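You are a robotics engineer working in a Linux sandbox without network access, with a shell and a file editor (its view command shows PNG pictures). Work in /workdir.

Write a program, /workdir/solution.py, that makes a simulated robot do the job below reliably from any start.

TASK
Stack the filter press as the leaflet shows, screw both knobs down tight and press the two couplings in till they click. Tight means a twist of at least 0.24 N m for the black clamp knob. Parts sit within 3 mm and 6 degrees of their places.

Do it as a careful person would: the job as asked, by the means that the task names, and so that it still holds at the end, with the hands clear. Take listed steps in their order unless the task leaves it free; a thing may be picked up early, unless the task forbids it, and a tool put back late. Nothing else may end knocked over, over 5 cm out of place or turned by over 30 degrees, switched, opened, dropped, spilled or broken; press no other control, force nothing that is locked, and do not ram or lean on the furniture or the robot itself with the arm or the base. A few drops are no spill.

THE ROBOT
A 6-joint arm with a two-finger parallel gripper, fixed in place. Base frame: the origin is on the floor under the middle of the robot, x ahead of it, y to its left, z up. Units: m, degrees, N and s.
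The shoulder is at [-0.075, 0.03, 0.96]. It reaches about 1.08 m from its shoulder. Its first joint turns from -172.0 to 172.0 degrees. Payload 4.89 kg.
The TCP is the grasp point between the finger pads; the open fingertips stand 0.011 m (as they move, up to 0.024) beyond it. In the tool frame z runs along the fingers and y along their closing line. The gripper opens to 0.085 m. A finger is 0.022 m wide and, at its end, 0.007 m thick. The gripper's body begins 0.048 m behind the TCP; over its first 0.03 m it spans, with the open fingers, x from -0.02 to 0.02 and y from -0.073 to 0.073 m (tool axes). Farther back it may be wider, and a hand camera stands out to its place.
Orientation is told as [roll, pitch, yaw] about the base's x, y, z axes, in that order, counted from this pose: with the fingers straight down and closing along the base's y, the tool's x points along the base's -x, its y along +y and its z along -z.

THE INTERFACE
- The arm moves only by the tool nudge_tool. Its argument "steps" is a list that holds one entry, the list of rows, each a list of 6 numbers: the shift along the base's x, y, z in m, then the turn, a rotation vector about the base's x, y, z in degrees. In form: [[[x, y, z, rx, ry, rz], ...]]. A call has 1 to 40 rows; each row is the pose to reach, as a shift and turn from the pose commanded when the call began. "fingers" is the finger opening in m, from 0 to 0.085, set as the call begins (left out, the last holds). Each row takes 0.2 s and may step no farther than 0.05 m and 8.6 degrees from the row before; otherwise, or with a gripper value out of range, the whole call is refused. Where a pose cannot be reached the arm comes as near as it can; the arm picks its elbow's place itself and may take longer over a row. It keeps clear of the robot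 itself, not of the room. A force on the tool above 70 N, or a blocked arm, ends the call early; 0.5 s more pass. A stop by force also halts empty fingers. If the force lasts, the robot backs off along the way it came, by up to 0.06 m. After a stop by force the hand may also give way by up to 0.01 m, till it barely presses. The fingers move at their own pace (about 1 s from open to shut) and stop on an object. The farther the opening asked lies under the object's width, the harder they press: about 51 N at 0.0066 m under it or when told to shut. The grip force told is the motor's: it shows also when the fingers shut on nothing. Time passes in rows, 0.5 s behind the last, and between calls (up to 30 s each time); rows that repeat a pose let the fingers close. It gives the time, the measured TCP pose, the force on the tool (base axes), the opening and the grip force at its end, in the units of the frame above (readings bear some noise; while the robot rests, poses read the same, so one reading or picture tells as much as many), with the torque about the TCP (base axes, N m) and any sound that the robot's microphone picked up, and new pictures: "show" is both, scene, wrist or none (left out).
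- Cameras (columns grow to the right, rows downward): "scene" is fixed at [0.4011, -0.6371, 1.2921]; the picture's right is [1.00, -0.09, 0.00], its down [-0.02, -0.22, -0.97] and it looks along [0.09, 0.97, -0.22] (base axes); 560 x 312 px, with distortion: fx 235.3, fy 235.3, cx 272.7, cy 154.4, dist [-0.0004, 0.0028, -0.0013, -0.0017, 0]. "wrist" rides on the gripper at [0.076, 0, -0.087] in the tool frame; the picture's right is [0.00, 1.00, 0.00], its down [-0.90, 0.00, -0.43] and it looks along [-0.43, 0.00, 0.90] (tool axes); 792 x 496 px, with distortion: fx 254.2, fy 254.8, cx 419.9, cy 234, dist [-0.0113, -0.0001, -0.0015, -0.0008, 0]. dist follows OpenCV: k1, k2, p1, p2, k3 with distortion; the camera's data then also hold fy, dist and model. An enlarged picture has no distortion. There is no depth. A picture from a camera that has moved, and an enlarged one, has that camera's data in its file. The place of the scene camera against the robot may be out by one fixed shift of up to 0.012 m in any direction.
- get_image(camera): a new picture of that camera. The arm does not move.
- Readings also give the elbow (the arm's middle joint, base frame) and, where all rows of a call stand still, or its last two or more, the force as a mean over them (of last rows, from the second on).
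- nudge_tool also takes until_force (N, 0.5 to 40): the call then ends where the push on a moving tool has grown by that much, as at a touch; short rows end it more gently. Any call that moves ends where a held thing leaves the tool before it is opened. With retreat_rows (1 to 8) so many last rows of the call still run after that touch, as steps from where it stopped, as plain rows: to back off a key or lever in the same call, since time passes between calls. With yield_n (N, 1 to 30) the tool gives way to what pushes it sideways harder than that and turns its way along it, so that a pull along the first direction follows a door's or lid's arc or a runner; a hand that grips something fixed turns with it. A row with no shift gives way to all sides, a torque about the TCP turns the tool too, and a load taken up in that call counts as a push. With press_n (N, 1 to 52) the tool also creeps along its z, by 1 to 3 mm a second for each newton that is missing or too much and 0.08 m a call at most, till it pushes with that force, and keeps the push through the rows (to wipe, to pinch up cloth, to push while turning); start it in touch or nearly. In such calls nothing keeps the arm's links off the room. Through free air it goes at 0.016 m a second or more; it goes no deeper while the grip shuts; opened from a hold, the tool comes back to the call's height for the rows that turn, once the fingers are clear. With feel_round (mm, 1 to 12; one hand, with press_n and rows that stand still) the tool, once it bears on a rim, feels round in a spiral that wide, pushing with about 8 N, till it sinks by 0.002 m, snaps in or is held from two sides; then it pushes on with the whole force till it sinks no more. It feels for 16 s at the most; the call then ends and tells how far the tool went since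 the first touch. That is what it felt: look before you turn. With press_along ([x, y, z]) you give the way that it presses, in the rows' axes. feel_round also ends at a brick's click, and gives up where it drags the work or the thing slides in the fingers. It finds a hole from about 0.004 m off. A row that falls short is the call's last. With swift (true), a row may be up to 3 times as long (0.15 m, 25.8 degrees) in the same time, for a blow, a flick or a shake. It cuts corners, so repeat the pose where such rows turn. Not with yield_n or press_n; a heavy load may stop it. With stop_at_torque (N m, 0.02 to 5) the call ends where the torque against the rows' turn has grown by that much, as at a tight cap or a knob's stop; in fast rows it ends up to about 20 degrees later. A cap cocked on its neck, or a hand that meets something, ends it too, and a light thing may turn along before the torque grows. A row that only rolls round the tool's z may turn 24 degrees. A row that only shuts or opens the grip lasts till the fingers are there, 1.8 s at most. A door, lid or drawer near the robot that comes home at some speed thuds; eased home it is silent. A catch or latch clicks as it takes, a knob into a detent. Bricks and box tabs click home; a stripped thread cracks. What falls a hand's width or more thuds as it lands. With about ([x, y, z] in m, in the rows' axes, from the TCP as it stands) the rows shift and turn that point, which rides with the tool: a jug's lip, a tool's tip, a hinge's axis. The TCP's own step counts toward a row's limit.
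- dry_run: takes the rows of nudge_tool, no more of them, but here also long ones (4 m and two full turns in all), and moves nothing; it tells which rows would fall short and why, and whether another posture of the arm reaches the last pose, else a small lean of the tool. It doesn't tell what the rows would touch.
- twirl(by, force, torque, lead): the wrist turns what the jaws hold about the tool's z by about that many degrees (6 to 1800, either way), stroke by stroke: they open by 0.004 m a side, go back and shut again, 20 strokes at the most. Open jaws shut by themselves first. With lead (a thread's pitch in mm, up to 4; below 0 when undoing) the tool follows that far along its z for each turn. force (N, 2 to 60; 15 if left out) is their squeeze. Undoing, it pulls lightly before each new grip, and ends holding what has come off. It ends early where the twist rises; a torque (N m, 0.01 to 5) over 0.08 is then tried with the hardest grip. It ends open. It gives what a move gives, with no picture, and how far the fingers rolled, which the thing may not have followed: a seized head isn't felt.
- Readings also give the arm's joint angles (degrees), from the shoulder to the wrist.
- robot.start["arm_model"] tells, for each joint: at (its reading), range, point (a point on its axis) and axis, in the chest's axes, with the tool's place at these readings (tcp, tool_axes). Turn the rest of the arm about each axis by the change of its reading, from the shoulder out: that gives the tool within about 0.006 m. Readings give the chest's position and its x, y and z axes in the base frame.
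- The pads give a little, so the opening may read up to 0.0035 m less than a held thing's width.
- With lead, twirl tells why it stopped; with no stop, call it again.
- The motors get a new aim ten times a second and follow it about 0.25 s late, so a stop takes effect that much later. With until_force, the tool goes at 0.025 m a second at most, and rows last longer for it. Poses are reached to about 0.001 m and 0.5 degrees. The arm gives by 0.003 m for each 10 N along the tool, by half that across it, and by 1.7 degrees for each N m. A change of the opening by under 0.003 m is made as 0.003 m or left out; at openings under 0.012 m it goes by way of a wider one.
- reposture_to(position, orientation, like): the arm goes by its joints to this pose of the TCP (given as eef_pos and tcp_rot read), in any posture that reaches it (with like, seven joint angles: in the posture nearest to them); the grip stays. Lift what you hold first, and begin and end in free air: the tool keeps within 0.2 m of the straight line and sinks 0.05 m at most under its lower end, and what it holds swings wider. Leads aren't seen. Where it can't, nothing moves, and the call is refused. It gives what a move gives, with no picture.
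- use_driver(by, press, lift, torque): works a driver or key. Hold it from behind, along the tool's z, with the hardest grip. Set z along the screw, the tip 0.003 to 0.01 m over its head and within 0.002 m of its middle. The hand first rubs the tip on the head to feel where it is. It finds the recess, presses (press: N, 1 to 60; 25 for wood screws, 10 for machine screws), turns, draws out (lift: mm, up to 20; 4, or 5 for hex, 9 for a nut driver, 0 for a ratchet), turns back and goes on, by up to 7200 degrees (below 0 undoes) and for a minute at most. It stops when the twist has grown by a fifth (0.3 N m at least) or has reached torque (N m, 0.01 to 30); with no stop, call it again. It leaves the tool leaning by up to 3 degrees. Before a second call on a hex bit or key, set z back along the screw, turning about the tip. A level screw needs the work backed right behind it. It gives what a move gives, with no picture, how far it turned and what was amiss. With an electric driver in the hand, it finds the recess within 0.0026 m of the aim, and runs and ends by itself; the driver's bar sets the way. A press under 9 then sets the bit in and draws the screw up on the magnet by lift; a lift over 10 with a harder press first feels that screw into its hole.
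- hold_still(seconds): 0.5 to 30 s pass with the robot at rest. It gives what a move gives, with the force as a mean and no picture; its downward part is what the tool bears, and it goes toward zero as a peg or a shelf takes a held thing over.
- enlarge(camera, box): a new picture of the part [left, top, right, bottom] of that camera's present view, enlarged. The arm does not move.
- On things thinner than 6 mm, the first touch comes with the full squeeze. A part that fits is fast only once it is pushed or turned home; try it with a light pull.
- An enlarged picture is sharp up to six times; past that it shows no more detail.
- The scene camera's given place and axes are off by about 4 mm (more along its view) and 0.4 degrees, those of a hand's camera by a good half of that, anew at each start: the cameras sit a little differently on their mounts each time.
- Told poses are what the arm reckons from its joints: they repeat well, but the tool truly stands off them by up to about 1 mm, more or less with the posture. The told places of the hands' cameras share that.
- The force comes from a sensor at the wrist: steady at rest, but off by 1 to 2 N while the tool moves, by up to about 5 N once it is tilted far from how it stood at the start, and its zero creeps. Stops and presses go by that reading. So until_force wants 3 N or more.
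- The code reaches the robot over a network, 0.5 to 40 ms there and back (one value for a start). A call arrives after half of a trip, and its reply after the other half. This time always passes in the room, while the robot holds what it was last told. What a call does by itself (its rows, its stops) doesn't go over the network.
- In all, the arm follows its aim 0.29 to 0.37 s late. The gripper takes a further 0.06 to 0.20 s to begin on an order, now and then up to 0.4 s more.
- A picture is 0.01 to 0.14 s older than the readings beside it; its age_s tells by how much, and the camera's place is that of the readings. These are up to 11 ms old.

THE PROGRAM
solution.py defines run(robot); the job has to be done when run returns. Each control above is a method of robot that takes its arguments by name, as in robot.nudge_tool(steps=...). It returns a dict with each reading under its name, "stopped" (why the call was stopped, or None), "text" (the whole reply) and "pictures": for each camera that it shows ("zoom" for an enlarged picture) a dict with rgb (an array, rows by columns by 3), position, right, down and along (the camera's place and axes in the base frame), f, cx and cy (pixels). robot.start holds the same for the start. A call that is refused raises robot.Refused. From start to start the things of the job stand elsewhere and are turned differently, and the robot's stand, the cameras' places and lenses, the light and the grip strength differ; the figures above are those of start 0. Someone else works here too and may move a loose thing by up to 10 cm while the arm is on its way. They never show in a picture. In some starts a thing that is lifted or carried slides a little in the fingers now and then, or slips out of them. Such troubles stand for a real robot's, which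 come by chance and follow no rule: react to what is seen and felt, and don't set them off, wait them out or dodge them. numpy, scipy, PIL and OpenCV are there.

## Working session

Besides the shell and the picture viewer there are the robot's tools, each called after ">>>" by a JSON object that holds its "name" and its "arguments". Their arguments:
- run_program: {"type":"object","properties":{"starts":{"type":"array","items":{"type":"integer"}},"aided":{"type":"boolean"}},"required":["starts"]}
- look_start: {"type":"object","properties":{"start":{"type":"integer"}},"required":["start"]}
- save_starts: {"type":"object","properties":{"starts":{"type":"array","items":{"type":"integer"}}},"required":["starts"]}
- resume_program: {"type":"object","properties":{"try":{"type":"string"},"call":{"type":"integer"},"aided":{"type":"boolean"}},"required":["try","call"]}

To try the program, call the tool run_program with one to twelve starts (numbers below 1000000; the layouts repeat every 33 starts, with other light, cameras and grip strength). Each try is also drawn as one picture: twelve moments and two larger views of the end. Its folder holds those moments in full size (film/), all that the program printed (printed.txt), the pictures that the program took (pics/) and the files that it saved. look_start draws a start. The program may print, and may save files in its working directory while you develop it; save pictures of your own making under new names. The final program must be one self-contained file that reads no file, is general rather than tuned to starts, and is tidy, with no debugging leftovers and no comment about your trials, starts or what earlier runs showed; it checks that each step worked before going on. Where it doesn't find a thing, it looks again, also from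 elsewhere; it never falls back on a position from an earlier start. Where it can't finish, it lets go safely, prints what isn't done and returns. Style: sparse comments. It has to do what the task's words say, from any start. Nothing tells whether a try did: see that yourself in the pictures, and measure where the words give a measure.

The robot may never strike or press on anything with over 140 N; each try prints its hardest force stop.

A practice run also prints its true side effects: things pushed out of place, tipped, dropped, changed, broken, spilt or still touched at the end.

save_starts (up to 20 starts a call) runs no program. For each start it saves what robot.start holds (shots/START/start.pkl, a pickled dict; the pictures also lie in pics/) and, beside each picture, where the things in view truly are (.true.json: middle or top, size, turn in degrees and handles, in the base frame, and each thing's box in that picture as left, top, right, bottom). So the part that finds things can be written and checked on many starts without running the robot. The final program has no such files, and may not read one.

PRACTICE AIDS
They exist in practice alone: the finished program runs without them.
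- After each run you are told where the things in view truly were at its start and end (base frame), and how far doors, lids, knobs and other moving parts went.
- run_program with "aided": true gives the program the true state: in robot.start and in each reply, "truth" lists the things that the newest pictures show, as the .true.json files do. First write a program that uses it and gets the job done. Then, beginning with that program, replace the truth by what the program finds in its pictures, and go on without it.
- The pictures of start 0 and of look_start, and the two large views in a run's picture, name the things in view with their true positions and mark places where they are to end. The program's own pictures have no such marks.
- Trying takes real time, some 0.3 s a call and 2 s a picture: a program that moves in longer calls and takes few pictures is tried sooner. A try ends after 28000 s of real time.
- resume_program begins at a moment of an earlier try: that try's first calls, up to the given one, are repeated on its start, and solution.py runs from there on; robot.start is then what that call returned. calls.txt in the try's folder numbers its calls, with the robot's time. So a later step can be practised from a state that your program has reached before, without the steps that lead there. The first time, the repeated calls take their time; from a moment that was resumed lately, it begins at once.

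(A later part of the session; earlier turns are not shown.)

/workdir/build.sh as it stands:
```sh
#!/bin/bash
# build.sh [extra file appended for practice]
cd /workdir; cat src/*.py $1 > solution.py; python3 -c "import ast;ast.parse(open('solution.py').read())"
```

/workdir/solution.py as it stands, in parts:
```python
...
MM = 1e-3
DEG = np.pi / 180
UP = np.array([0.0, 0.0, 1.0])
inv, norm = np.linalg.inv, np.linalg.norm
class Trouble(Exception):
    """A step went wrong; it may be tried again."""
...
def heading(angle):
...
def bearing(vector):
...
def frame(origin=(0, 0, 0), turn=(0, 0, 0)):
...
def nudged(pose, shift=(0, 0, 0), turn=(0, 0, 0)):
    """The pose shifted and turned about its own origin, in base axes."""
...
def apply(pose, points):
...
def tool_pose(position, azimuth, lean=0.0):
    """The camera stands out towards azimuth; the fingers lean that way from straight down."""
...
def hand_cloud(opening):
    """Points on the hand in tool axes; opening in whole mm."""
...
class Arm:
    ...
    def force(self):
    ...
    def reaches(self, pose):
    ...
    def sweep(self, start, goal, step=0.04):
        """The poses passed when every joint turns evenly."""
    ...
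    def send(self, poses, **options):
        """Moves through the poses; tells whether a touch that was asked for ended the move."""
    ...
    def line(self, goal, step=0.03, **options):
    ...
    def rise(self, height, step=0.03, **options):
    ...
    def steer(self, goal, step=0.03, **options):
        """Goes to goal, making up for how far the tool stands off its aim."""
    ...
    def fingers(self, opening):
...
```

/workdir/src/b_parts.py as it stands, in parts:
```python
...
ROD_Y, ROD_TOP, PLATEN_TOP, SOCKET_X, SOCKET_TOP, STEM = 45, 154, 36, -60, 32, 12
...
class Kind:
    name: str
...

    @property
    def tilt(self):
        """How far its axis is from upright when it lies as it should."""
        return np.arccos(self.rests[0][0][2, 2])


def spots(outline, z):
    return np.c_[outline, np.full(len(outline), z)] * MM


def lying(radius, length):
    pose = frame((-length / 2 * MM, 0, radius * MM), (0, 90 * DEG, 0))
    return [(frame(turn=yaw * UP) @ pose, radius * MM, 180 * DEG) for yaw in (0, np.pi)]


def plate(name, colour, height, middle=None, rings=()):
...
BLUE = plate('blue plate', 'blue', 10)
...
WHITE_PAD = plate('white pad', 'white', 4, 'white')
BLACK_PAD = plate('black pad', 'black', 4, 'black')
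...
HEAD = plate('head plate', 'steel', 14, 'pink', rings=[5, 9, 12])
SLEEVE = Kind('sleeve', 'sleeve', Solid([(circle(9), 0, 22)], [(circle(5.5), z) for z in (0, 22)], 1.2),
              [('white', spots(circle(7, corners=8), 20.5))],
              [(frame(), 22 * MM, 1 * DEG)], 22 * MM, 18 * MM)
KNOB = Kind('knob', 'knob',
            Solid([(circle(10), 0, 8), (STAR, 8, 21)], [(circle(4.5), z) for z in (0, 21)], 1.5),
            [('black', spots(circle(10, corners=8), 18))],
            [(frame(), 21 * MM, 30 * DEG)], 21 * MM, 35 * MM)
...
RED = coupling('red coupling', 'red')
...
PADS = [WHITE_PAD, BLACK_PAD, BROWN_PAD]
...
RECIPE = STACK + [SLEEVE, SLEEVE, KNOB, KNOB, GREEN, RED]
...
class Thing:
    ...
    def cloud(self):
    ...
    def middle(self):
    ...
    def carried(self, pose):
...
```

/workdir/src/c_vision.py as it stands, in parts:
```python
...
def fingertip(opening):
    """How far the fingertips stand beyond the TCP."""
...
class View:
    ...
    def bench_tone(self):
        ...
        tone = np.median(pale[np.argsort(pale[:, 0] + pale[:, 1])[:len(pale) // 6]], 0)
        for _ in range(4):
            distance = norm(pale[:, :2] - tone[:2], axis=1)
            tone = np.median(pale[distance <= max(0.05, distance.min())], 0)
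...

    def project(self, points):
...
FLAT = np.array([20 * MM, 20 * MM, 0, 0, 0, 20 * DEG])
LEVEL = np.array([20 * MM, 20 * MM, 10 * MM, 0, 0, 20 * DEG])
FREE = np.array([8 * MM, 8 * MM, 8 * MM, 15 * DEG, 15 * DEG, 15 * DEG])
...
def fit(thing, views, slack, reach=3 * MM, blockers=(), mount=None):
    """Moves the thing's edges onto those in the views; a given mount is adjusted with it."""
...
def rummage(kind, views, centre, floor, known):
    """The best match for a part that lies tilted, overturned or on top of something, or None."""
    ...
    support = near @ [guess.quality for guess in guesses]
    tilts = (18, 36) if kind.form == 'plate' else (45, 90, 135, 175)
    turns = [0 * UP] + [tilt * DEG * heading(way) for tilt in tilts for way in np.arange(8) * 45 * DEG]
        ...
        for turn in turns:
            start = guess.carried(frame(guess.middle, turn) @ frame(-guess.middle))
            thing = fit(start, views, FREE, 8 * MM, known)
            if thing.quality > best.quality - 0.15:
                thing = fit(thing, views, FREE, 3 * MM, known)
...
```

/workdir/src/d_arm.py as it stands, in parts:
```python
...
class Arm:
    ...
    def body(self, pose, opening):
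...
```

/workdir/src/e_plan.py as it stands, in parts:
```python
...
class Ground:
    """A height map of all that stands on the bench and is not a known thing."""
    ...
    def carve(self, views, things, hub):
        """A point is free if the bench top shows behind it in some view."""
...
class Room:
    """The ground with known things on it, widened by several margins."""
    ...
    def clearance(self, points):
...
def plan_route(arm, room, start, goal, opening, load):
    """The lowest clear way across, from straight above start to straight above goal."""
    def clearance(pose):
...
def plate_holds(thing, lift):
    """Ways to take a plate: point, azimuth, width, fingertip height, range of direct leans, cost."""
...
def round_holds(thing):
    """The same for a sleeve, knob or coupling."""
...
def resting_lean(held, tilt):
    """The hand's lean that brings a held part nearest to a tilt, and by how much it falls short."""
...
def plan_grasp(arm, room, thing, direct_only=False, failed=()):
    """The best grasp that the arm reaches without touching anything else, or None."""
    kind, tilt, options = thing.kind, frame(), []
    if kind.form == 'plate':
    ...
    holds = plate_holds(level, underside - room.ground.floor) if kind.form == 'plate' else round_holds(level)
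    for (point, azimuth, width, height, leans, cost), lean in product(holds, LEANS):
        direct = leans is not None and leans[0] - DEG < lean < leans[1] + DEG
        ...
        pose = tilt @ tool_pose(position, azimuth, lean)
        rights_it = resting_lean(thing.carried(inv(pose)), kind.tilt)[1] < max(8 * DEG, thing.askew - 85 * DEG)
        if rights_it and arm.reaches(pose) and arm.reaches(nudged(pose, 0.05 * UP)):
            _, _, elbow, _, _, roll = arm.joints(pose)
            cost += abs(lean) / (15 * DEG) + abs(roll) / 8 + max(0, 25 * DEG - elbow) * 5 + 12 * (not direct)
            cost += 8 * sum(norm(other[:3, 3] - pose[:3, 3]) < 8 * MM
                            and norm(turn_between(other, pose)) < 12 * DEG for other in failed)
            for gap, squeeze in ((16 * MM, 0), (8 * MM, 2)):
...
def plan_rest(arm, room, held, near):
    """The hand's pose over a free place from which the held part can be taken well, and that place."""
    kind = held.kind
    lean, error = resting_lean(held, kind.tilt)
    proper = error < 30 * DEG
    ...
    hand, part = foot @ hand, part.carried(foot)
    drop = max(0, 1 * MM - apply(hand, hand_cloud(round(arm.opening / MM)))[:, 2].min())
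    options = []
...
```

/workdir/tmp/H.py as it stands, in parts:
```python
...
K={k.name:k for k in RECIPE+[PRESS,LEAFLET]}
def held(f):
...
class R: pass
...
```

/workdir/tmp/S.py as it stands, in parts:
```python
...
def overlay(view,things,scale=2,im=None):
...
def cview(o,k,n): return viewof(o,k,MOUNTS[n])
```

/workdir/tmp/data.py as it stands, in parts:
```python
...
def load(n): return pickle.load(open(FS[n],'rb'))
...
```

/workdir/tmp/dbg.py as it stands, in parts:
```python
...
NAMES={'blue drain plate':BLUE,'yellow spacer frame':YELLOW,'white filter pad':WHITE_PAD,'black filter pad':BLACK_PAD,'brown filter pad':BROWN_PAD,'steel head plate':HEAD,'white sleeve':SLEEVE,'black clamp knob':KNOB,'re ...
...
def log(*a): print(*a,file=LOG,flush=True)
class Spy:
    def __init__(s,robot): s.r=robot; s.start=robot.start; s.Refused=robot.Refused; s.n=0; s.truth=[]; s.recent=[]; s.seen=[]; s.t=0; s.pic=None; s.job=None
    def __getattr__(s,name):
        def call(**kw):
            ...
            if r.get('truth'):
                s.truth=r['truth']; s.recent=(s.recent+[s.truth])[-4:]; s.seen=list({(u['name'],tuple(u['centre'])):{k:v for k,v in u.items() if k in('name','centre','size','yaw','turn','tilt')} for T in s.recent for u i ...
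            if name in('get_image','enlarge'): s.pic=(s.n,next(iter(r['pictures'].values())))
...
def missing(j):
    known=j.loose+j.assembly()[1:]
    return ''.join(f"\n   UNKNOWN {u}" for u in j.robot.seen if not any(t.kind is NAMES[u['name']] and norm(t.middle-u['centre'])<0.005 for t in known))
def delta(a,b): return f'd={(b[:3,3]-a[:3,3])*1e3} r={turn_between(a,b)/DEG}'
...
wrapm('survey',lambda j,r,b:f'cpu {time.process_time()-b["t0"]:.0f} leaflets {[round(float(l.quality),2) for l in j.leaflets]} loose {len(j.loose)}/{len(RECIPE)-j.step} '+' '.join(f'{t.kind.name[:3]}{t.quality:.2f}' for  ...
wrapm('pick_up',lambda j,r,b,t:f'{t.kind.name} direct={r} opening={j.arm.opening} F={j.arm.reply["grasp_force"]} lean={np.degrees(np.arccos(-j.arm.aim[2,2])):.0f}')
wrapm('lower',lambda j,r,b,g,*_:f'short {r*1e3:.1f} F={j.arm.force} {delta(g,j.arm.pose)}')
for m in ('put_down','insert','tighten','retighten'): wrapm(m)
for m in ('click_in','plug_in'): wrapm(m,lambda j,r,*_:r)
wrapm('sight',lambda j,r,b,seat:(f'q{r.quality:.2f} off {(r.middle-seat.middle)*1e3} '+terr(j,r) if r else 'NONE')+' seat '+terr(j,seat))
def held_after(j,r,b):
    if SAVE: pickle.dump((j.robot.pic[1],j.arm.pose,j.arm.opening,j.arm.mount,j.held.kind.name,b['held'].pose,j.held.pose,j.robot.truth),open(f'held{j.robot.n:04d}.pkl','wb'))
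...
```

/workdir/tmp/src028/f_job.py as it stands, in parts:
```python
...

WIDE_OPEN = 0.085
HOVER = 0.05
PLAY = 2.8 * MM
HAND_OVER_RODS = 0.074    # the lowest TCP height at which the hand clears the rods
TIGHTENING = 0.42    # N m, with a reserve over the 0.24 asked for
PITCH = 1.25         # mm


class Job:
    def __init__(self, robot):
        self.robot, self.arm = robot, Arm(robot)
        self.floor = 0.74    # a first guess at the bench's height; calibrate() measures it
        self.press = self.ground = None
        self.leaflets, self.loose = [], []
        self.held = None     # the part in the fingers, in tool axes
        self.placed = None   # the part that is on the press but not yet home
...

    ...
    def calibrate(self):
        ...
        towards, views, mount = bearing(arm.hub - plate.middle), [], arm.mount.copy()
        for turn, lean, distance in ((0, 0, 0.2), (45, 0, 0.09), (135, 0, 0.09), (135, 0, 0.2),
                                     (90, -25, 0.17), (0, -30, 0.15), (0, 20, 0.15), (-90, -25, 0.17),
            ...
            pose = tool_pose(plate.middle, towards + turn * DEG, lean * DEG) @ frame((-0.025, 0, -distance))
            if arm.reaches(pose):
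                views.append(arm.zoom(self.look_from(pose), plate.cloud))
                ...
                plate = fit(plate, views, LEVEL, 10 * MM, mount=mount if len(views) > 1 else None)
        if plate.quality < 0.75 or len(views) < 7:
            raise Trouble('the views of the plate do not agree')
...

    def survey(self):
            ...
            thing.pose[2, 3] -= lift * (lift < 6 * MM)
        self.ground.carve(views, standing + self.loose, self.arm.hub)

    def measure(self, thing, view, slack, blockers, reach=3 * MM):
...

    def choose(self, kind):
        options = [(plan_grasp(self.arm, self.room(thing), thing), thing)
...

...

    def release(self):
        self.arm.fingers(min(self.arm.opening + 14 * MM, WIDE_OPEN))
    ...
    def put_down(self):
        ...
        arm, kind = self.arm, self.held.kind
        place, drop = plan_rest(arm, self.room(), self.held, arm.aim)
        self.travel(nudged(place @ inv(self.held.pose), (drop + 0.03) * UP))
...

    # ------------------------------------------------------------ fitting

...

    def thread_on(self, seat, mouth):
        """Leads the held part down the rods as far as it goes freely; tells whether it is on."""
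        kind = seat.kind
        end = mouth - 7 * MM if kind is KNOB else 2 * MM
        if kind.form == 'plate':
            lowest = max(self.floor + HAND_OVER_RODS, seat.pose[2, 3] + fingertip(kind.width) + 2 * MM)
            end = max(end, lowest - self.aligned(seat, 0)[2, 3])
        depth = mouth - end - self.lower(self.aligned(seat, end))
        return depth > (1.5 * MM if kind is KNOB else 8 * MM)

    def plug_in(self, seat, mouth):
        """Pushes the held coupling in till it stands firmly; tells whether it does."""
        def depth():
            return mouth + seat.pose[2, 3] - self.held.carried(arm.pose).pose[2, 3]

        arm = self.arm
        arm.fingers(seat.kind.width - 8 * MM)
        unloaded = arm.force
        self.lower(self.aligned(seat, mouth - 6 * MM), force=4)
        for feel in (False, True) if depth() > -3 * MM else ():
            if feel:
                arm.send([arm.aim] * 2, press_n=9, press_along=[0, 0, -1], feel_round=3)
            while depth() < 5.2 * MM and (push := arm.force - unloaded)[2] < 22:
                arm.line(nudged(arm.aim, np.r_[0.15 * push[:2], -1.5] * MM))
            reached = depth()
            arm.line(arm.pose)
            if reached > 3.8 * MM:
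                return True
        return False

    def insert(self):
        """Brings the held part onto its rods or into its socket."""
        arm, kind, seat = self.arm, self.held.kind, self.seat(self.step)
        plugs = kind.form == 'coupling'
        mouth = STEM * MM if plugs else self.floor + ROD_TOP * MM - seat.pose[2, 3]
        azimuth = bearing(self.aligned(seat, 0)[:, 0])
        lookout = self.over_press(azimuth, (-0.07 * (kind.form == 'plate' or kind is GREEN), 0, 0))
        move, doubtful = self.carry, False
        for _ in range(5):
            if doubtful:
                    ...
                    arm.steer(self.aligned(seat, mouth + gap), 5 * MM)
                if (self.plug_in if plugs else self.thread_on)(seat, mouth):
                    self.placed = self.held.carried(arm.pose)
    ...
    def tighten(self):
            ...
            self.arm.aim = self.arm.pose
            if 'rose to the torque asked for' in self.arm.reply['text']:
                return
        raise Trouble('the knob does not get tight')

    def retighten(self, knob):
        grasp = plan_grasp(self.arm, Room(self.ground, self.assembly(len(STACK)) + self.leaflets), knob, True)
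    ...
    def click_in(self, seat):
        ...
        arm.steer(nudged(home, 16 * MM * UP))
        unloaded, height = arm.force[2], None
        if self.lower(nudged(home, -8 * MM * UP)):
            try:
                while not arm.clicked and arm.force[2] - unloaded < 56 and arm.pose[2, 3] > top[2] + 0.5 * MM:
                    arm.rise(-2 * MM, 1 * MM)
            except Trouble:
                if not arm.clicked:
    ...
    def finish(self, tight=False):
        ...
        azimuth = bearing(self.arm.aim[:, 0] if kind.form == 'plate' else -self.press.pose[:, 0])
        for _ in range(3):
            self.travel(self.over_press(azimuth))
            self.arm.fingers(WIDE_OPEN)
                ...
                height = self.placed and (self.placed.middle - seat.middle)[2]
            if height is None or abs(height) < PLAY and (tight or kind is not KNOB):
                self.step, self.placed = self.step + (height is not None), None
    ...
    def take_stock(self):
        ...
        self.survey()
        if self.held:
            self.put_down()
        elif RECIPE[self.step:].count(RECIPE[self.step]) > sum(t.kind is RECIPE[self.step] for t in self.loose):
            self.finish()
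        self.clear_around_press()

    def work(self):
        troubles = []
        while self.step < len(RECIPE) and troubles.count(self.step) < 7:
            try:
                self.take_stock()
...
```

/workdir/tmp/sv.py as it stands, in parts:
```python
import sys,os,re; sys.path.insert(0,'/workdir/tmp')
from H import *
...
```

```bash
cd /workdir; cat > tmp/ed.py <<'EOF'
def sub(f,a,b,n=1):
    s=open(f).read(); assert s.count(a)>=1,(f,a); assert n==0 or s.count(a)==n,(f,a,s.count(a)); open(f,'w').write(s.replace(a,b))
def between(f,a,b,new):
    s=open(f).read(); i=s.index(a); j=s.index(b,i+1) if b else len(s); open(f,'w').write(s[:i]+new+s[j:])
EOF
python3 - <<'EOF'
import sys; sys.path.insert(0,'tmp')
from ed import *
f='src/b_parts.py'
sub(f,"""    @property
    def askew(self):
        return abs(np.arccos(np.clip(self.pose[2, 2], -1, 1)) - self.kind.tilt)
""","""    @property
    def tilt(self):
        return np.arccos(np.clip(self.pose[2, 2], -1, 1))

    @property
    def askew(self):
        return abs(self.tilt - self.kind.tilt)

    def turned(self, turn):
        return self.carried(frame(self.middle, turn) @ frame(-self.middle))

    def tilted_to(self, tilt):
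        return self.turned((tilt - self.tilt) * heading(bearing(self.pose[:3, 2]) + 90 * DEG))
""")
f='src/c_vision.py'
sub(f,"tilts = (18, 36) if kind.form == 'plate' else (45, 90, 135, 175)","tilts = {'plate': (18, 36), 'knob': (45, 90, 135, 175)}.get(kind.form, (90,))")
sub(f,"""            start = guess.carried(frame(guess.middle, turn) @ frame(-guess.middle))
            thing = fit(start, views, FREE, 8 * MM, known)
""","""            thing = fit(guess.turned(turn), views, FREE, 8 * MM, known)
""")
f='src/e_plan.py'
between(f,"    kind, tilt, options = thing.kind, frame(), []","    for (point","""    kind, options = thing.kind, []
    level = thing.tilted_to(0) if kind.form == 'plate' else thing
    tilt, underside = thing.pose @ inv(level.pose), level.cloud[:, 2].min()
    holds = plate_holds(level, underside - room.ground.floor) if kind.form == 'plate' else round_holds(level)
""")
sub(f,"max(8 * DEG, thing.askew - 85 * DEG)","max(5 * DEG, thing.askew - 85 * DEG)")
between(f,"    lean, error = resting_lean(held, kind.tilt)","    drop = max(","""    proper = resting_lean(held, kind.tilt)[1] < 30 * DEG
    tilt = kind.tilt if proper else 90 * DEG
    hand = tool_pose((0, 0, 0), 0, resting_lean(held, tilt)[0])
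    part = held.carried(hand).tilted_to(tilt)
    foot = frame(-np.r_[part.middle[:2], part.cloud[:, 2].min()])
    hand, part = foot @ hand, part.carried(foot)
""")

f='src/f_job.py'
sub(f,"WIDE_OPEN = 0.085\n","")
sub(f,"HAND_OVER_RODS = 0.074    # the lowest TCP height at which the hand clears the rods\n","")
sub(f,"        self.leaflets, self.loose = [], []\n","        self.leaflets, self.loose, self.views = [], [], []\n        self.failed = []     # the hand's poses in grasps that went wrong\n")
between(f,"        for turn, lean, distance in ((0, 0, 0.2)","            if arm.reaches(pose):","""        for turn, lean, side, distance in CALIBRATION_VIEWS:
            pose = tool_pose(plate.middle, towards + turn * DEG, lean * DEG) @ frame((-0.025, side, -distance))
""")
sub(f,"PITCH = 1.25         # mm\n","""PITCH = 1.25         # mm
# Turn and lean in degrees, shift to the side and distance in m.
CALIBRATION_VIEWS = [(0, 0, 0, 0.2), (0, 0, 0.26, 0.29), (0, 0, -0.26, 0.29), (90, 0, 0.2, 0.29), (90, 0, 0, 0.2),
                     (45, 0, 0, 0.09), (135, 0, 0, 0.09), (135, 0, 0, 0.2), (90, -25, 0, 0.17), (0, -30, 0, 0.15),
                     (0, 20, 0, 0.15), (-90, -25, 0, 0.17), (-135, 0, 0, 0.2), (-135, 0, 0, 0.09), (-45, 0, 0, 0.09)]
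""")
sub(f,"len(views) < 7","len(views) < 9")
sub(f,"""        self.ground.carve(views, standing + self.loose, self.arm.hub)
""","""        self.views = views
        self.ground.carve(views, standing + self.loose, self.arm.hub)

    def missing(self):
        left = RECIPE[self.step:]
        return [kind for kind in dict.fromkeys(left)
                if left.count(kind) > sum(thing.kind is kind for thing in self.loose)]

    def find_strays(self):
        \"\"\"Looks in the survey's pictures for missing parts that have fallen awkwardly.\"\"\"
        standing = self.assembly() + self.leaflets
        strays = [rummage(kind, self.views, self.press.middle, self.floor, standing + self.loose)
                  for kind in self.missing()]
        strays = [stray for stray in strays if stray]
        if strays:
            self.loose += strays
            self.ground.carve(self.views, standing + self.loose, self.arm.hub)
        return strays
""")
between(f,"    def choose(self, kind):","    def release(self):",'''    def bear_down(self, unloaded, force, done):
        """Builds up a downward push in small steps, giving way sideways, unless done() ends it."""
        for _ in range(40):
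            push = self.arm.force - unloaded
            if done() or push[2] > force - 2 and norm(push[:2]) < 1.5:
                return
            step = np.r_[0.15 * push[:2], np.clip(0.3 * (push[2] - force), -1.5, 1.5)]
            self.arm.line(nudged(self.arm.aim, step * MM))

    def grasp_for(self, thing):
        return plan_grasp(self.arm, self.room(thing), thing, failed=self.failed)

    def choose(self, kind):
        options = [(self.grasp_for(thing), thing) for thing in self.loose if thing.kind is kind]
        if not any(grasp for grasp, _ in options):
            raise Trouble(f'no {kind.name} is in sight and within reach')
        return min((option for option in options if option[0]), key=lambda option: option[0].cost)[1]

    def grip(self, kind, grasp, pose):
        arm = self.arm
        # A thin pad that lies on something is only caught with the fingertips on that surface.
        skim = kind in PADS and grasp.height > -2 * MM
        opening = grasp.width + 8 * MM if skim else grasp.opening
        arm.steer(nudged(pose, 0.035 * grasp.up), fingers=opening)
        arm.steer(nudged(pose, 0.03 * grasp.up))
        short = self.lower(nudged(pose, -4 * MM * skim * grasp.up))
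        if short > (7 * MM if kind in PADS else 3 * MM):
            raise Trouble(f'something is in the way of the {kind.name}')
        if skim:
            arm.steer(nudged(arm.pose, (fingertip(grasp.width) - fingertip(opening)) * grasp.up))
        elif short:
            arm.rise(1 * MM)
        arm.fingers(grasp.width - (3 * MM if kind in PADS else 5 * MM))
        if abs(arm.opening - grasp.width) > 4.5 * MM or arm.reply['grasp_force'] < 5:
            raise Trouble(f'the fingers missed the {kind.name}')

    def pick_up(self, thing):
        """Takes a loose part; tells whether it can go into the press as it is now held."""
        arm, kind, grasp = self.arm, thing.kind, self.grasp_for(thing)
        if not grasp:
            raise Trouble(f'the {kind.name} is out of reach')
        arm.fingers(min(grasp.width + 30 * MM, WIDE_OPEN))
        self.failed.append(grasp.pose)
        self.travel(nudged(grasp.pose, HOVER * UP))
        slack = FREE if thing.askew > DEG else LEVEL if kind.form == 'plate' else FLAT
        seen = self.measure(thing, self.look(), slack, self.assembly(), 5 * MM)
        if not seen:
            raise Trouble(f'the {kind.name} is not where it was')
        self.grip(kind, grasp, seen.pose @ inv(thing.pose) @ grasp.pose)
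        self.loose.remove(thing)
        self.held = seen.carried(inv(arm.pose))
        by_the_rods = norm((seen.middle - self.press.middle)[:2]) < 0.1 and seen.middle[2] > self.floor + 0.03
        over_the_rods = self.floor + (ROD_TOP + 10) * MM - seen.cloud[:, 2].min()
        arm.rise(max(HOVER, over_the_rods * by_the_rods), 10 * MM)
        self.measure_held()
        self.failed.pop()
        return grasp.direct

''')
between(f,"        place, drop = plan_rest(","    # ------------------------------------------------------------ fitting",'''        pose, part = plan_rest(arm, self.room(), self.held, arm.aim)
        planned = self.held
        self.travel(nudged(pose, 0.03 * UP))
        self.measure_held(strict=False)
        slid = self.held.carried(pose).middle - planned.carried(pose).middle
        short = self.lower(nudged(pose, -1 * MM * UP - slid), force=4)
        self.release()
        arm.rise(HOVER)
        self.loose.append(part)
        if short > 5 * MM:
            raise Trouble(f'the {kind.name} may not lie flat')

    def fenced_in(self, thing):
        """Tells whether the stack would make a part that is still easy to take hard to take."""
        if norm(thing.middle - self.press.middle) > 0.2:
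            return False
        later = Room(self.ground, self.assembly(RECIPE.index(thing.kind)) + self.leaflets)
        now, then = self.grasp_for(thing), plan_grasp(self.arm, later, thing)
        return now and (not then or then.cost > now.cost + 5)

''')
between(f,"    def thread_on(","    def insert(self):",'''    def thread_on(self, seat, mouth):
        """Leads the held plate or sleeve down as far as the hand has room; tells whether it is on."""
        arm, end = self.arm, 2 * MM
        room, hand = Room(self.ground, self.assembly()), hand_cloud(round(arm.opening / MM))
        while seat.kind.form == 'plate' and room.clearance(apply(self.aligned(seat, end - MM), hand)) < 2 * MM:
            end += MM
        short = self.lower(self.aligned(seat, end))
        for _ in range(3):
            if 5 * MM < short < mouth - end - 8 * MM:
                short = self.lower(nudged(arm.pose, -short * UP), force=9)
        return mouth - end - short > 8 * MM

    def depth(self, seat, mouth):
        return mouth + seat.pose[2, 3] - self.held.carried(self.arm.pose).pose[2, 3]

    def set_on_thread(self, seat, mouth):
        """Seats the held knob on its rod's tip, free of side load; tells whether it is there."""
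        unloaded = self.arm.force
        self.lower(self.aligned(seat, mouth - 7 * MM))
        self.bear_down(unloaded, 4.5, lambda: self.depth(seat, mouth) > 8 * MM)
        return 1.5 * MM < self.depth(seat, mouth) < 8 * MM

    def plug_in(self, seat, mouth):
        """Pushes the held coupling in till it stands firmly; tells whether it does."""
        arm = self.arm
        arm.fingers(seat.kind.width - 8 * MM)
        unloaded = arm.force
        self.lower(self.aligned(seat, mouth - 6 * MM), force=4)
        for feel in (False, True) if self.depth(seat, mouth) > -3 * MM else ():
            if feel:
                arm.send([arm.aim] * 2, press_n=9, press_along=[0, 0, -1], feel_round=3)
            self.bear_down(unloaded, 25, lambda: self.depth(seat, mouth) > 5.2 * MM)
            reached = self.depth(seat, mouth)
            arm.line(arm.pose)
            if reached > 3.8 * MM:
                return True
        return False

''')
sub(f,"        move, doubtful = self.carry, False\n","        enter = self.plug_in if plugs else self.set_on_thread if kind is KNOB else self.thread_on\n        move, doubtful = self.carry, False\n")
sub(f,"if (self.plug_in if plugs else self.thread_on)(seat, mouth):","if enter(seat, mouth):")
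sub(f,"""            if 'rose to the torque asked for' in self.arm.reply['text']:
                return
""","""            if 'rose to the torque asked for' in self.arm.reply['text']:
                return
            if self.arm.opening < KNOB.width / 2:
                break
""")
sub(f,"unloaded, height = arm.force[2], None","unloaded, height = arm.force, None")
sub(f,"""                while not arm.clicked and arm.force[2] - unloaded < 56 and arm.pose[2, 3] > top[2] + 0.5 * MM:
                    arm.rise(-2 * MM, 1 * MM)
""","""                self.bear_down(unloaded, 62, lambda: arm.clicked or arm.pose[2, 3] < top[2] + 0.5 * MM)
""")
sub(f,"if height is None or abs(height) < PLAY and (tight or kind is not KNOB):","play = 1.8 * MM if kind.form == 'coupling' else PLAY\n            if height is None or height < play and (tight or kind is not KNOB):")
sub(f,"        for _ in range(3):\n            if self.pick_up(thing):","        for _ in range(4):\n            if self.pick_up(thing):")
between(f,"        if self.held:\n            self.put_down()\n        elif RECIPE","    def work(self):","""        if self.held:
            self.put_down()
        elif RECIPE[self.step] in self.missing():
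            self.finish()
        strays = self.find_strays()
        for thing in strays + [thing for thing in self.loose if thing not in strays and self.fenced_in(thing)]:
            self.pick_up(thing)
            self.put_down()

""")
EOF
python3 - <<'EOF'
import sys; sys.path.insert(0,'/workdir/tmp')
from ed import *
f='/workdir/tmp/dbg.py'
sub(f,"for m in ('click_in','plug_in'):","for m in ('click_in','plug_in','set_on_thread'):")
sub(f,"def held_after(","""wrapm('bear_down',lambda j,r,b,u,f,d:f'{f} push {j.arm.force-u}')
_strays=Job.find_strays
def find_strays(j):
    m=j.missing(); t0=time.process_time()
    if m: pickle.dump(dict(views=[(v.image.astype(np.float16),v.tool,v.opening,v.focal,v.centre,v.distortion) for v in j.views],mount=j.arm.mount,missing=[k.name for k in m],truth=j.robot.surveyed),open(f'stray{j.robot.n:04d}.pkl','wb')); checkpoint(j)
    r=_strays(j)
    if m: log(f'#{j.robot.n} STRAYS missing {[k.name for k in m]} cpu {time.process_time()-t0:.0f}',[f'{t.kind.name} q{t.quality:.2f} tilt {t.tilt/DEG:.0f} at {t.middle*1e3} '+min((f"err {(t.middle-u['centre'])*1e3} true tilt {u['tilt']}" for u in j.robot.surveyed if NAMES[u['name']] is t.kind and norm(t.middle-u['centre'])<0.02),default='FALSE') for t in r])
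    return r
Job.find_strays=find_strays
def held_after(""")
sub(f,"    known=j.loose+j.assembly()[1:]\n","    known=j.loose+j.assembly()[1:]; j.robot.surveyed=j.robot.seen\n")
sub(f,"s.recent=(s.recent+[s.truth])[-4:]","s.recent=(s.recent+[s.truth])[-6:]")
sub(f,"s.seen=[]; s.t=0","s.seen=[]; s.surveyed=[]; s.t=0")
sub(f,"lean={np.degrees(np.arccos(-j.arm.aim[2,2])):.0f}'","lean={np.degrees(np.arccos(-j.arm.aim[2,2])):.0f} askew={t.askew/DEG:.0f}'")
EOF
./build.sh tmp/dbg.py && python3 -m pyflakes solution.py 2>/dev/null | head; cat tmp/t6.py; ls tmp/scene*.pkl | wc -l
```

```text
import sys,os; sys.path.insert(0,'tmp')
from S import *
class R: pass
def scene(n):
    o=load(n); r=R(); r.start=o['start']; arm=Arm(r); vs=[cview(o,k,n) for k in ['s0','s1','s2','s3','s4','s5']]
    f=f'tmp/scene{n}.pkl'
    if not os.path.exists(f):
        T=[t for t in truth(o) if t['name'] in NAMES]
        p=recognise(PRESS,1,vs,np.mean([t['centre'] for t in T],0),0.2,0.74,lifts=(0,))[0]
        L=recognise(LEAFLET,1,vs,apply(p.pose,[0.2,0,0]),0.3,0.74,[p],lifts=(0,))[0]
        th=[p,L]+[t for kind in dict.fromkeys(RECIPE) for t in recognise(kind,RECIPE.count(kind),vs,p.middle,0.55,0.74,[p,L])]
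        pickle.dump([(t.kind.name,t.pose,t.quality) for t in th],open(f,'wb'))
    K={k.name:k for k in RECIPE+[PRESS,LEAFLET]}
    return arm,vs,[Thing(K[a],b,c) for a,b,c in pickle.load(open(f,'rb'))]
def seats(p):
    z=PLATEN_TOP*MM; out=[]
    for k in STACK: out.append(Thing(k,p.pose@frame((0,0,z),(0,0,np.pi/2)))); z+=k.height
    out+=[Thing(SLEEVE,p.pose@frame((0,s*0.045,z))) for s in(1,-1)]+[Thing(KNOB,p.pose@frame((0,s*0.045,z+0.022))) for s in(1,-1)]
    return out+[Thing(GREEN,p.pose@frame((-0.06,0,0.02))),Thing(RED,p.pose@frame((0,0,z-0.012)))]
if __name__=='__main__':
  for n in map(int,sys.argv[1:]):
    t0=time.time(); arm,vs,th=scene(n); p,L,*parts=th; t1=time.time()
    g=Ground(vs,th,p.middle,0.74,arm.hub); S=seats(p); line=''; t2=time.time()
    if n<4: cv2.imwrite(f'tmp/h{n}.png',cv2.applyColorMap(np.uint8(np.clip(np.sqrt(Room(g,th).heights/0.3),0,1)*255),cv2.COLORMAP_TURBO)[::-1,::-1])
    over=tool_pose(p.middle+0.19*UP,bearing(p.pose[:,0])+np.pi/2)
    for t in list(parts):
        if norm(t.middle-p.middle)<0.2:
            late=plan_grasp(arm,Room(g,[p,L]+S[:RECIPE.index(t.kind)]),t); room=Room(g,[p,L]+[u for u in parts if u is not t]); gr=plan_grasp(arm,room,t)
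            if gr and (not late or late.cost>gr.cost+5):
                grip=inv(gr.pose)@t.pose; hover=nudged(gr.pose,0.04*UP); q=plan_rest(arm,room,t.kind,grip,gr.opening,hover); t.pose=q
                line+=f" EARLY {t.kind.name}({np.degrees(np.arccos(-gr.pose[2,2]))*np.sign(gr.pose[2,0]):.0f},w{gr.width*1e3:.0f},c{room.clearance(arm.body(gr.pose,gr.opening))*1e3:.0f})"
    for i,kind in enumerate(RECIPE):
        opts=[]
        for t in parts:
            if t.kind is kind:
                room=Room(g,[p,L]+S[:i]+[u for u in parts if u is not t]); gr=plan_grasp(arm,room,t)
                if gr: opts.append((gr.cost,t,gr,room))
        if not opts: line+=f' [NO {kind.name}]'; parts.remove([t for t in parts if t.kind is kind][0]); continue
        _,t,gr,room=min(opts,key=lambda o:o[0]); parts.remove(t); hover=nudged(gr.pose,0.04*UP)
        try:
            plan_route(arm,room,over,hover,gr.opening,np.zeros((0,3)))
            cl=room.clearance(arm.body(gr.pose,gr.opening))
            if not gr.direct or cl<0.005: line+=f" {kind.name.split()[0]}({np.degrees(np.arccos(-gr.pose[2,2]))*np.sign(gr.pose[2,0]):.0f},w{gr.width*1e3:.0f},c{cl*1e3:.0f}"+(')' if gr.direct else '')
            if not gr.direct:
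                grip=inv(gr.pose)@t.pose; q=plan_rest(arm,room,kind,grip,gr.opening,hover)
                st=plan_route(arm,room,hover,nudged(q@inv(grip),0.04*UP),gr.width,apply(grip,kind.solid.cloud)); line+=f",d{norm(q[:3,3]-t.pose[:3,3])*100:.0f},z{max(s[2,3] for s in st)*100-74:.0f})"
        except Trouble as e: line+=f' [{kind.name}: {e}]'
    print(n,len(th),'%.2f'%min(t.quality for t in th),line,'t %.0f %.0f %.0f'%(t1-t0,t2-t1,time.time()-t2),flush=True)
32
```

```bash
cd /workdir; export OMP_NUM_THREADS=1; cat > tmp/t6.py <<'EOF'
import sys,os; sys.path.insert(0,'/workdir/tmp')
from H import *
def job(n):
    o=load(n); r=R(); r.start=o['start']; j=Job(r); vs=[cview(o,f's{k}',n) for k in range(6)]
    th=[Thing(K[a],b,c) for a,b,c in pickle.load(open(f'/workdir/tmp/scene{n}.pkl','rb'))]
    for t in th[2:]:
        lift=t.cloud[:,2].min()-0.74; t.pose[2,3]-=lift*(lift<6*MM)
    j.press,j.leaflets,j.loose=th[0],[th[1]],th[2:]; j.ground=Ground(j.press.middle,0.74); j.ground.carve(vs,th,j.arm.hub); j.views=vs
    return j
def tell(j,t,g): return f" {t.kind.name.split()[0]}({np.degrees(np.arccos(-g.pose[2,2]))*np.sign(g.pose[2,0]):.0f},w{g.width*1e3:.0f},c{j.room(t).clearance(j.arm.body(g.pose,g.opening))*1e3:.0f}{'' if g.direct else ',ind'})"
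def restage(j,t,g):
    j.loose.remove(t); j.arm.reply=dict(j.arm.reply,opening=g.width); held=t.carried(inv(g.pose)); hover=nudged(g.pose,0.05*UP)
    pose,part=plan_rest(j.arm,j.room(),held,hover); plan_route(j.arm,j.room(),hover,nudged(pose,0.03*UP),g.width,held.cloud); j.loose.append(part); return part
if __name__=='__main__':
  for n in map(int,sys.argv[1:]):
    if not os.path.exists(f'/workdir/tmp/scene{n}.pkl'): continue
    t0=time.time(); j=job(n); line=''
    for t in [t for t in j.loose if j.fenced_in(t)]:
        g=j.grasp_for(t); line+=' EARLY'+tell(j,t,g); restage(j,t,g)
    for j.step,kind in enumerate(RECIPE):
        try:
            t=j.choose(kind); g=j.grasp_for(t)
            if not g.direct or g.cost>3 or abs(g.pose[2,2])<.99 and kind.form=='plate': line+=tell(j,t,g)
            if not g.direct: t=restage(j,t,g); assert j.grasp_for(t).direct
            j.loose.remove(t)
        except Trouble as e: line+=f' [{e}]'
    print(n,line,'t%.0f'%(time.time()-t0),flush=True)
EOF
(python3 tmp/t6.py $(seq 1 2 32) > tmp/o1 2>&1 &  python3 tmp/t6.py $(seq 2 2 32) > tmp/o2 2>&1; wait); sort -n tmp/o1 tmp/o2 | cut -c1-260
```

```text
1  knob(49,w35,c14,ind) green(45,w16,c4) red(-4,w16,c14,ind) t10
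2  head(0,w56,c8) green(0,w16,c14,ind) red(45,w16,c14) t9
3  EARLY red(8,w16,c14,ind) blue(-11,w56,c14,ind) yellow(-34,w56,c14,ind) green(45,w16,c14) red(45,w16,c14) t9
4  yellow(-15,w56,c14,ind) knob(-8,w35,c14,ind) green(-0,w16,c14,ind) red(0,w16,c14,ind) t9
5  EARLY sleeve(-4,w18,c14,ind) black(15,w56,c8) blue(-23,w56,c14,ind) head(11,w56,c14,ind) sleeve(-38,w18,c14,ind) green(-4,w16,c14,ind) red(-8,w46,c14,ind) t10
6  blue(-8,w69,c4,ind) yellow(-19,w56,c14,ind) sleeve(-23,w18,c8,ind) knob(-38,w35,c14,ind) green(45,w16,c14) red(45,w16,c14) t10
7  blue(0,w56,c4) head(-11,w69,c14,ind) green(-0,w16,c14,ind) red(-0,w16,c14,ind) t9
8  blue(0,w56,c8) yellow(-11,w69,c14,ind) green(-0,w16,c14,ind) red(-0,w16,c14,ind) t9
9  yellow(-15,w56,c14,ind) knob(-38,w35,c14,ind) green(0,w16,c14,ind) red(45,w16,c14) t8
10  black(4,w56,c8) yellow(-23,w69,c14,ind) green(-0,w16,c14,ind) red(-0,w16,c14,ind) t9
11  yellow(0,w56,c8) sleeve(-19,w18,c14,ind) knob(49,w35,c2,ind) green(45,w16,c14) red(45,w16,c14) t8
12  sleeve(-4,w18,c14,ind) knob(-15,w35,c8,ind) green(45,w16,c8) red(0,w16,c8,ind) t9
13  blue(0,w56,c2) yellow(-8,w56,c14,ind) green(-0,w16,c14,ind) red(45,w16,c14) t8
14  yellow(-11,w69,c14,ind) yellow(-30,w36,c14,ind) sleeve(-23,w18,c8,ind) knob(-15,w35,c14,ind) green(45,w16,c14) red(45,w16,c14) t9
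15  green(-4,w46,c14,ind) red(-0,w46,c8,ind) t10
16  sleeve(-15,w18,c14,ind) sleeve(-30,w18,c14,ind) knob(-4,w35,c14,ind) green(45,w16,c14) red(0,w16,c14,ind) t8
17  EARLY red(8,w16,c14,ind) yellow(-23,w56,c14,ind) green(45,w16,c14) red(45,w16,c14) t9
18  blue(0,w56,c4) yellow(-11,w69,c14,ind) knob(-15,w35,c14,ind) green(-0,w16,c8,ind) red(45,w16,c14) t9
19  black(15,w56,c8) yellow(-11,w56,c14,ind) head(23,w56,c14,ind) sleeve(-38,w18,c14,ind) knob(-15,w35,c14,ind) green(-0,w16,c14,ind) red(-11,w16,c4,ind) t10
20  yellow(-23,w36,c14,ind) knob(-15,w35,c14,ind) green(-0,w16,c14,ind) red(45,w16,c14) t8
21  yellow(0,w56,c2) yellow(-34,w56,c14,ind) knob(-26,w35,c14,ind) green(45,w16,c14) red(45,w16,c14) t9
22  brown(4,w56,c8) yellow(-8,w56,c14,ind) knob(-15,w35,c14,ind) green(-0,w16,c14,ind) red(45,w16,c14) t10
23  yellow(38,w69,c14,ind) head(-26,w69,c8,ind) knob(0,w35,c4) green(45,w16,c14) red(45,w16,c8) t10
24  blue(0,w56,c8) yellow(-19,w56,c8,ind) knob(-11,w35,c14,ind) knob(-19,w35,c14,ind) green(0,w16,c14,ind) red(45,w16,c14) t9
25  black(8,w56,c4) knob(-15,w35,c14,ind) green(45,w16,c14) red(-0,w16,c14,ind) t9
26  yellow(-30,w56,c14,ind) sleeve(-38,w18,c14,ind) green(0,w16,c14,ind) red(0,w16,c14,ind) t10
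27  blue(-30,w69,c1,ind) yellow(-8,w56,c14,ind) knob(49,w35,c14,ind) green(45,w16,c8) red(45,w16,c14) t9
28  sleeve(-11,w18,c14,ind) green(45,w16,c14) red(19,w16,c4,ind) t9
29  blue(0,w56,c8) yellow(23,w56,c8,ind) knob(-8,w35,c14,ind) green(45,w16,c14) red(45,w16,c4) t10
30  blue(0,w56,c8) sleeve(-23,w18,c14,ind) green(-0,w16,c14,ind) red(45,w16,c14) t9
31  EARLY green(4,w16,c8,ind) yellow(-15,w56,c14,ind) knob(-26,w35,c14,ind) green(0,w16,c14,ind) red(-23,w46,c14,ind) t9
32  blue(0,w56,c8) black(11,w56,c4) sleeve(0,w18,c4) knob(-19,w35,c14,ind) green(45,w16,c14) red(45,w16,c4) t9
```

```bash
cd /workdir; python3 - <<'EOF'
import sys; sys.path.insert(0,'tmp')
from ed import *
sub('src/e_plan.py',"""            cost += abs(lean) / (15 * DEG) + abs(roll) / 8 + max(0, 25 * DEG - elbow) * 5 + 12 * (not direct)
""","""            cost += abs(lean) / (15 * DEG) + abs(roll) / 8 + max(0, 25 * DEG - elbow) * 5
            cost += 12 * (not direct) + 3 * (lean < -31 * DEG)
""")
import pickle
print({n:pickle.load(open(f'shots/{n}/start.pkl','rb'))['eef_pos'] for n in range(33)})
EOF
cat > tmp/inj.py <<'EOF'
# practice: lets go of parts on purpose, to exercise the recovery
def arm_injection(FROM,P):
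    rng=np.random.default_rng(); st=dict(left=None,done=set(),job=None)
    _fetch=Job.fetch
    def fetch(j,kind):
        st['left']=None; _fetch(j,kind); st['job']=j
        if j.step>=FROM and j.step not in st['done'] and rng.random()<P: st['left']=int(rng.integers(0,26)); st['done'].add(j.step)
    Job.fetch=fetch
    def follow(arm,stations):
        poses=[]
        for a,b in zip([arm.aim]+stations,stations):
            if not np.allclose(a,b): poses+=arm.sweep(a,b)+[b]
        if st['left'] is not None and st['job'].held:
            if st['left']<len(poses):
                n=st['left']; st['left']=None
                arm.send(poses[:n] or [arm.aim]); j=st['job']; t=j.held.carried(arm.pose)
                log(f'#{j.robot.n} INJECT {t.kind.name} at press frame {apply(inv(j.press.pose),t.middle)*1e3}')
                arm.send(poses[n:n+3],fingers=min(arm.opening+0.012,0.085)); raise Trouble('injected drop')
            st['left']-=len(poses)
        arm.send(poses or [arm.aim])
    Arm.follow=follow
_run2=run
def run(robot):
    mode=MODES.get(tuple(robot.start['eef_pos']),MODES.get(None))
    if mode: arm_injection(*mode)
    _run2(robot)
EOF
cat > ib.sh <<'EOF'
#!/bin/bash
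# ib.sh "{start:(from,p),None:default}" : practice build with injected drops
cd /workdir; (cat tmp/dbg.py tmp/inj.py; python3 -c "
import pickle
m=$1
print('MODES=',{(None if n is None else tuple(pickle.load(open(f'shots/{n}/start.pkl','rb'))['eef_pos'])):v for n,v in m.items()})") > tmp/xx.py; ./build.sh tmp/xx.py
EOF
chmod +x ib.sh; ./ib.sh "{5:None,3:None,11:None,7:None,13:(0,.6),15:(0,.6),17:(3,.6),18:(5,.7),None:(10,1)}"; tail -1 solution.py; rm -rf tmp/src034; cp -r src tmp/src034
```

```text
{0: [0.0217, 0.4454, 1.0144], 1: [0.5607, 0.0029, 1.0396], 2: [0.3305, -0.2913, 1.0074], 3: [0.0132, 0.6192, 1.0175], 4: [0.3665, 0.3491, 1.0554], 5: [0.1574, 0.4183, 1.0483], 6: [0.5289, 0.2593, 1.0471], 7: [0.4015, -0.4413, 1.0055], 8: [0.3212, 0.3773, 1.0447], 9: [0.4101, 0.3044, 1.0829], 10: [0.55, 0.1069, 1.0548], 11: [0.501, 0.373, 1.0763], 12: [0.0941, 0.516, 1.0938], 13: [0.4598, 0.4308, 0.9924], 14: [0.3232, 0.5015, 0.9992], 15: [0.5192, 0.211, 1.0182], 16: [0.5561, 0.0047, 0.991], 17: [0.1421, -0.448, 1.037], 18: [0.5514, 0.099, 1.0415], 19: [0.5587, 0.0466, 1.0225], 20: [0.132, 0.5365, 0.9881], 21: [0.0474, 0.4976, 0.9903], 22: [0.3825, 0.2365, 1.0214], 23: [0.23, 0.5201, 1.0925], 24: [0.5523, 0.0949, 1.0576], 25: [0.3717, 0.2491, 1.0579], 26: [0.2405, 0.3845, 1.0084], 27: [0.2235, 0.5043, 1.0341], 28: [0.5323, 0.1163, 1.0108], 29: [0.1841, 0.3906, 1.044], 30: [0.2343, 0.3931, 1.011], 31: [0.4902, 0.3989, 1.0145], 32: [0.5931, -0.0967, 1.0068]}
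MODES= {(0.1574, 0.4183, 1.0483): None, (0.0132, 0.6192, 1.0175): None, (0.501, 0.373, 1.0763): None, (0.4015, -0.4413, 1.0055): None, (0.4598, 0.4308, 0.9924): (0, 0.6), (0.5192, 0.211, 1.0182): (0, 0.6), (0.1421, -0.448, 1.037): (3, 0.6), (0.5514, 0.099, 1.0415): (5, 0.7), None: (10, 1)}
```

```bash
cd /workdir; export OMP_NUM_THREADS=1; cat > tmp/t16.py <<'EOF'
from t6 import *
j=job(int(sys.argv[1]))
for kind in (BLUE,WHITE_PAD,BLACK_PAD,HEAD,SLEEVE,KNOB,RED):
    t=[t for t in j.loose if t.kind is kind][0]; t0=time.time()
    s=rummage(kind,j.views,j.press.middle,0.74,[j.press]+j.leaflets+[u for u in j.loose if u is not t]); t1=time.time()
    f=rummage(kind,j.views,j.press.middle,0.74,[j.press]+j.leaflets+j.loose)
    print(kind.name,s and (round(s.quality,2),(s.middle-t.middle)*1e3,round(s.askew/DEG)),'%.0fs'%(t1-t0),'| absent:',f and (round(f.quality,2),f.middle),'%.0fs'%(time.time()-t1),flush=True)
EOF
cd tmp; (python3 t16.py 3 > o1 2>&1 & python3 t16.py 12 > o2 2>&1; wait); cat o1 o2
```

```text
blue plate (np.float64(0.98), array([-0.0823, -0.1522,  0.11  ]), 1) 8s | absent: None 25s
white pad (np.float64(0.81), array([ 0.092 , -0.0683, -0.2711]), 1) 33s | absent: None 31s
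black pad (np.float64(0.73), array([-0.0054, -0.0323,  0.0479]), 0) 35s | absent: None 35s
head plate (np.float64(0.87), array([-0.2149, -0.2236, -0.3496]), 1) 24s | absent: None 39s
sleeve (np.float64(0.78), array([-0.0234,  0.1445,  0.6024]), 1) 9s | absent: (np.float64(0.68), array([0.6498, 0.7936, 0.7665])) 10s
knob (np.float64(0.84), array([-0.0165, -0.0741,  0.2905]), 1) 34s | absent: None 36s
red coupling (np.float64(0.75), array([-0.017 , -0.1967, -0.2541]), 3) 11s | absent: None 11s
blue plate (np.float64(0.97), array([-0.016 , -0.0489, -0.239 ]), 1) 6s | absent: (np.float64(0.7), array([0.329 , 0.4012, 0.7505])) 24s
white pad (np.float64(0.91), array([ 0.0129, -0.0123, -0.2715]), 1) 20s | absent: None 35s
black pad (np.float64(0.77), array([ 0.4864,  0.4527, -4.1712]), 11) 35s | absent: None 35s
head plate (np.float64(0.94), array([-0.0408,  0.1024, -1.0855]), 1) 25s | absent: None 34s
sleeve (np.float64(0.85), array([-20.0293, 246.9224,   1.8663]), 85) 4s | absent: (np.float64(0.85), array([0.6155, 0.4248, 0.7529])) 4s
knob (np.float64(0.85), array([ 0.0892,  0.0344, -0.7955]), 0) 35s | absent: None 35s
red coupling None 12s | absent: None 13s
```

```bash
cd /workdir/tmp; export OMP_NUM_THREADS=1; cat > t17.py <<'EOF'
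from t6 import *
def crop(v,t,r=45):
    im=overlay(v,[t],4); c=((v.project(t.middle)+.5)*4).astype(int); im=cv2.copyMakeBorder(im,400,400,400,400,0); c=np.clip(c,-200,np.array(im.shape[1::-1])-600)+400
    return cv2.resize(im[c[1]-r*4:c[1]+r*4,c[0]-r*4:c[0]+r*4],(250,250),interpolation=cv2.INTER_AREA)
def sheet(rows): cv2.imwrite('/workdir/tmp/m.png',np.vstack([np.hstack(r) for r in rows])[...,::-1])
if __name__=='__main__':
    rows=[]
    for n,kind in ((12,SLEEVE),(12,BLUE),(3,SLEEVE)):
        j=job(n); f=rummage(kind,j.views,j.press.middle,0.74,[j.press]+j.leaflets+j.loose); print(f.quality,f.middle,f.tilt/DEG)
        rows.append([crop(v,f,45 if kind is BLUE else 25) for v in j.views])
    sheet(rows)
EOF
python3 t17.py
```

```text
0.8522727272727273 [0.6155 0.4248 0.7529] 85.1891609997758
0.6993736951983298 [0.329  0.4012 0.7505] 11.89336651182155
0.6811926605504587 [0.6498 0.7936 0.7665] 130.4609819642556
```

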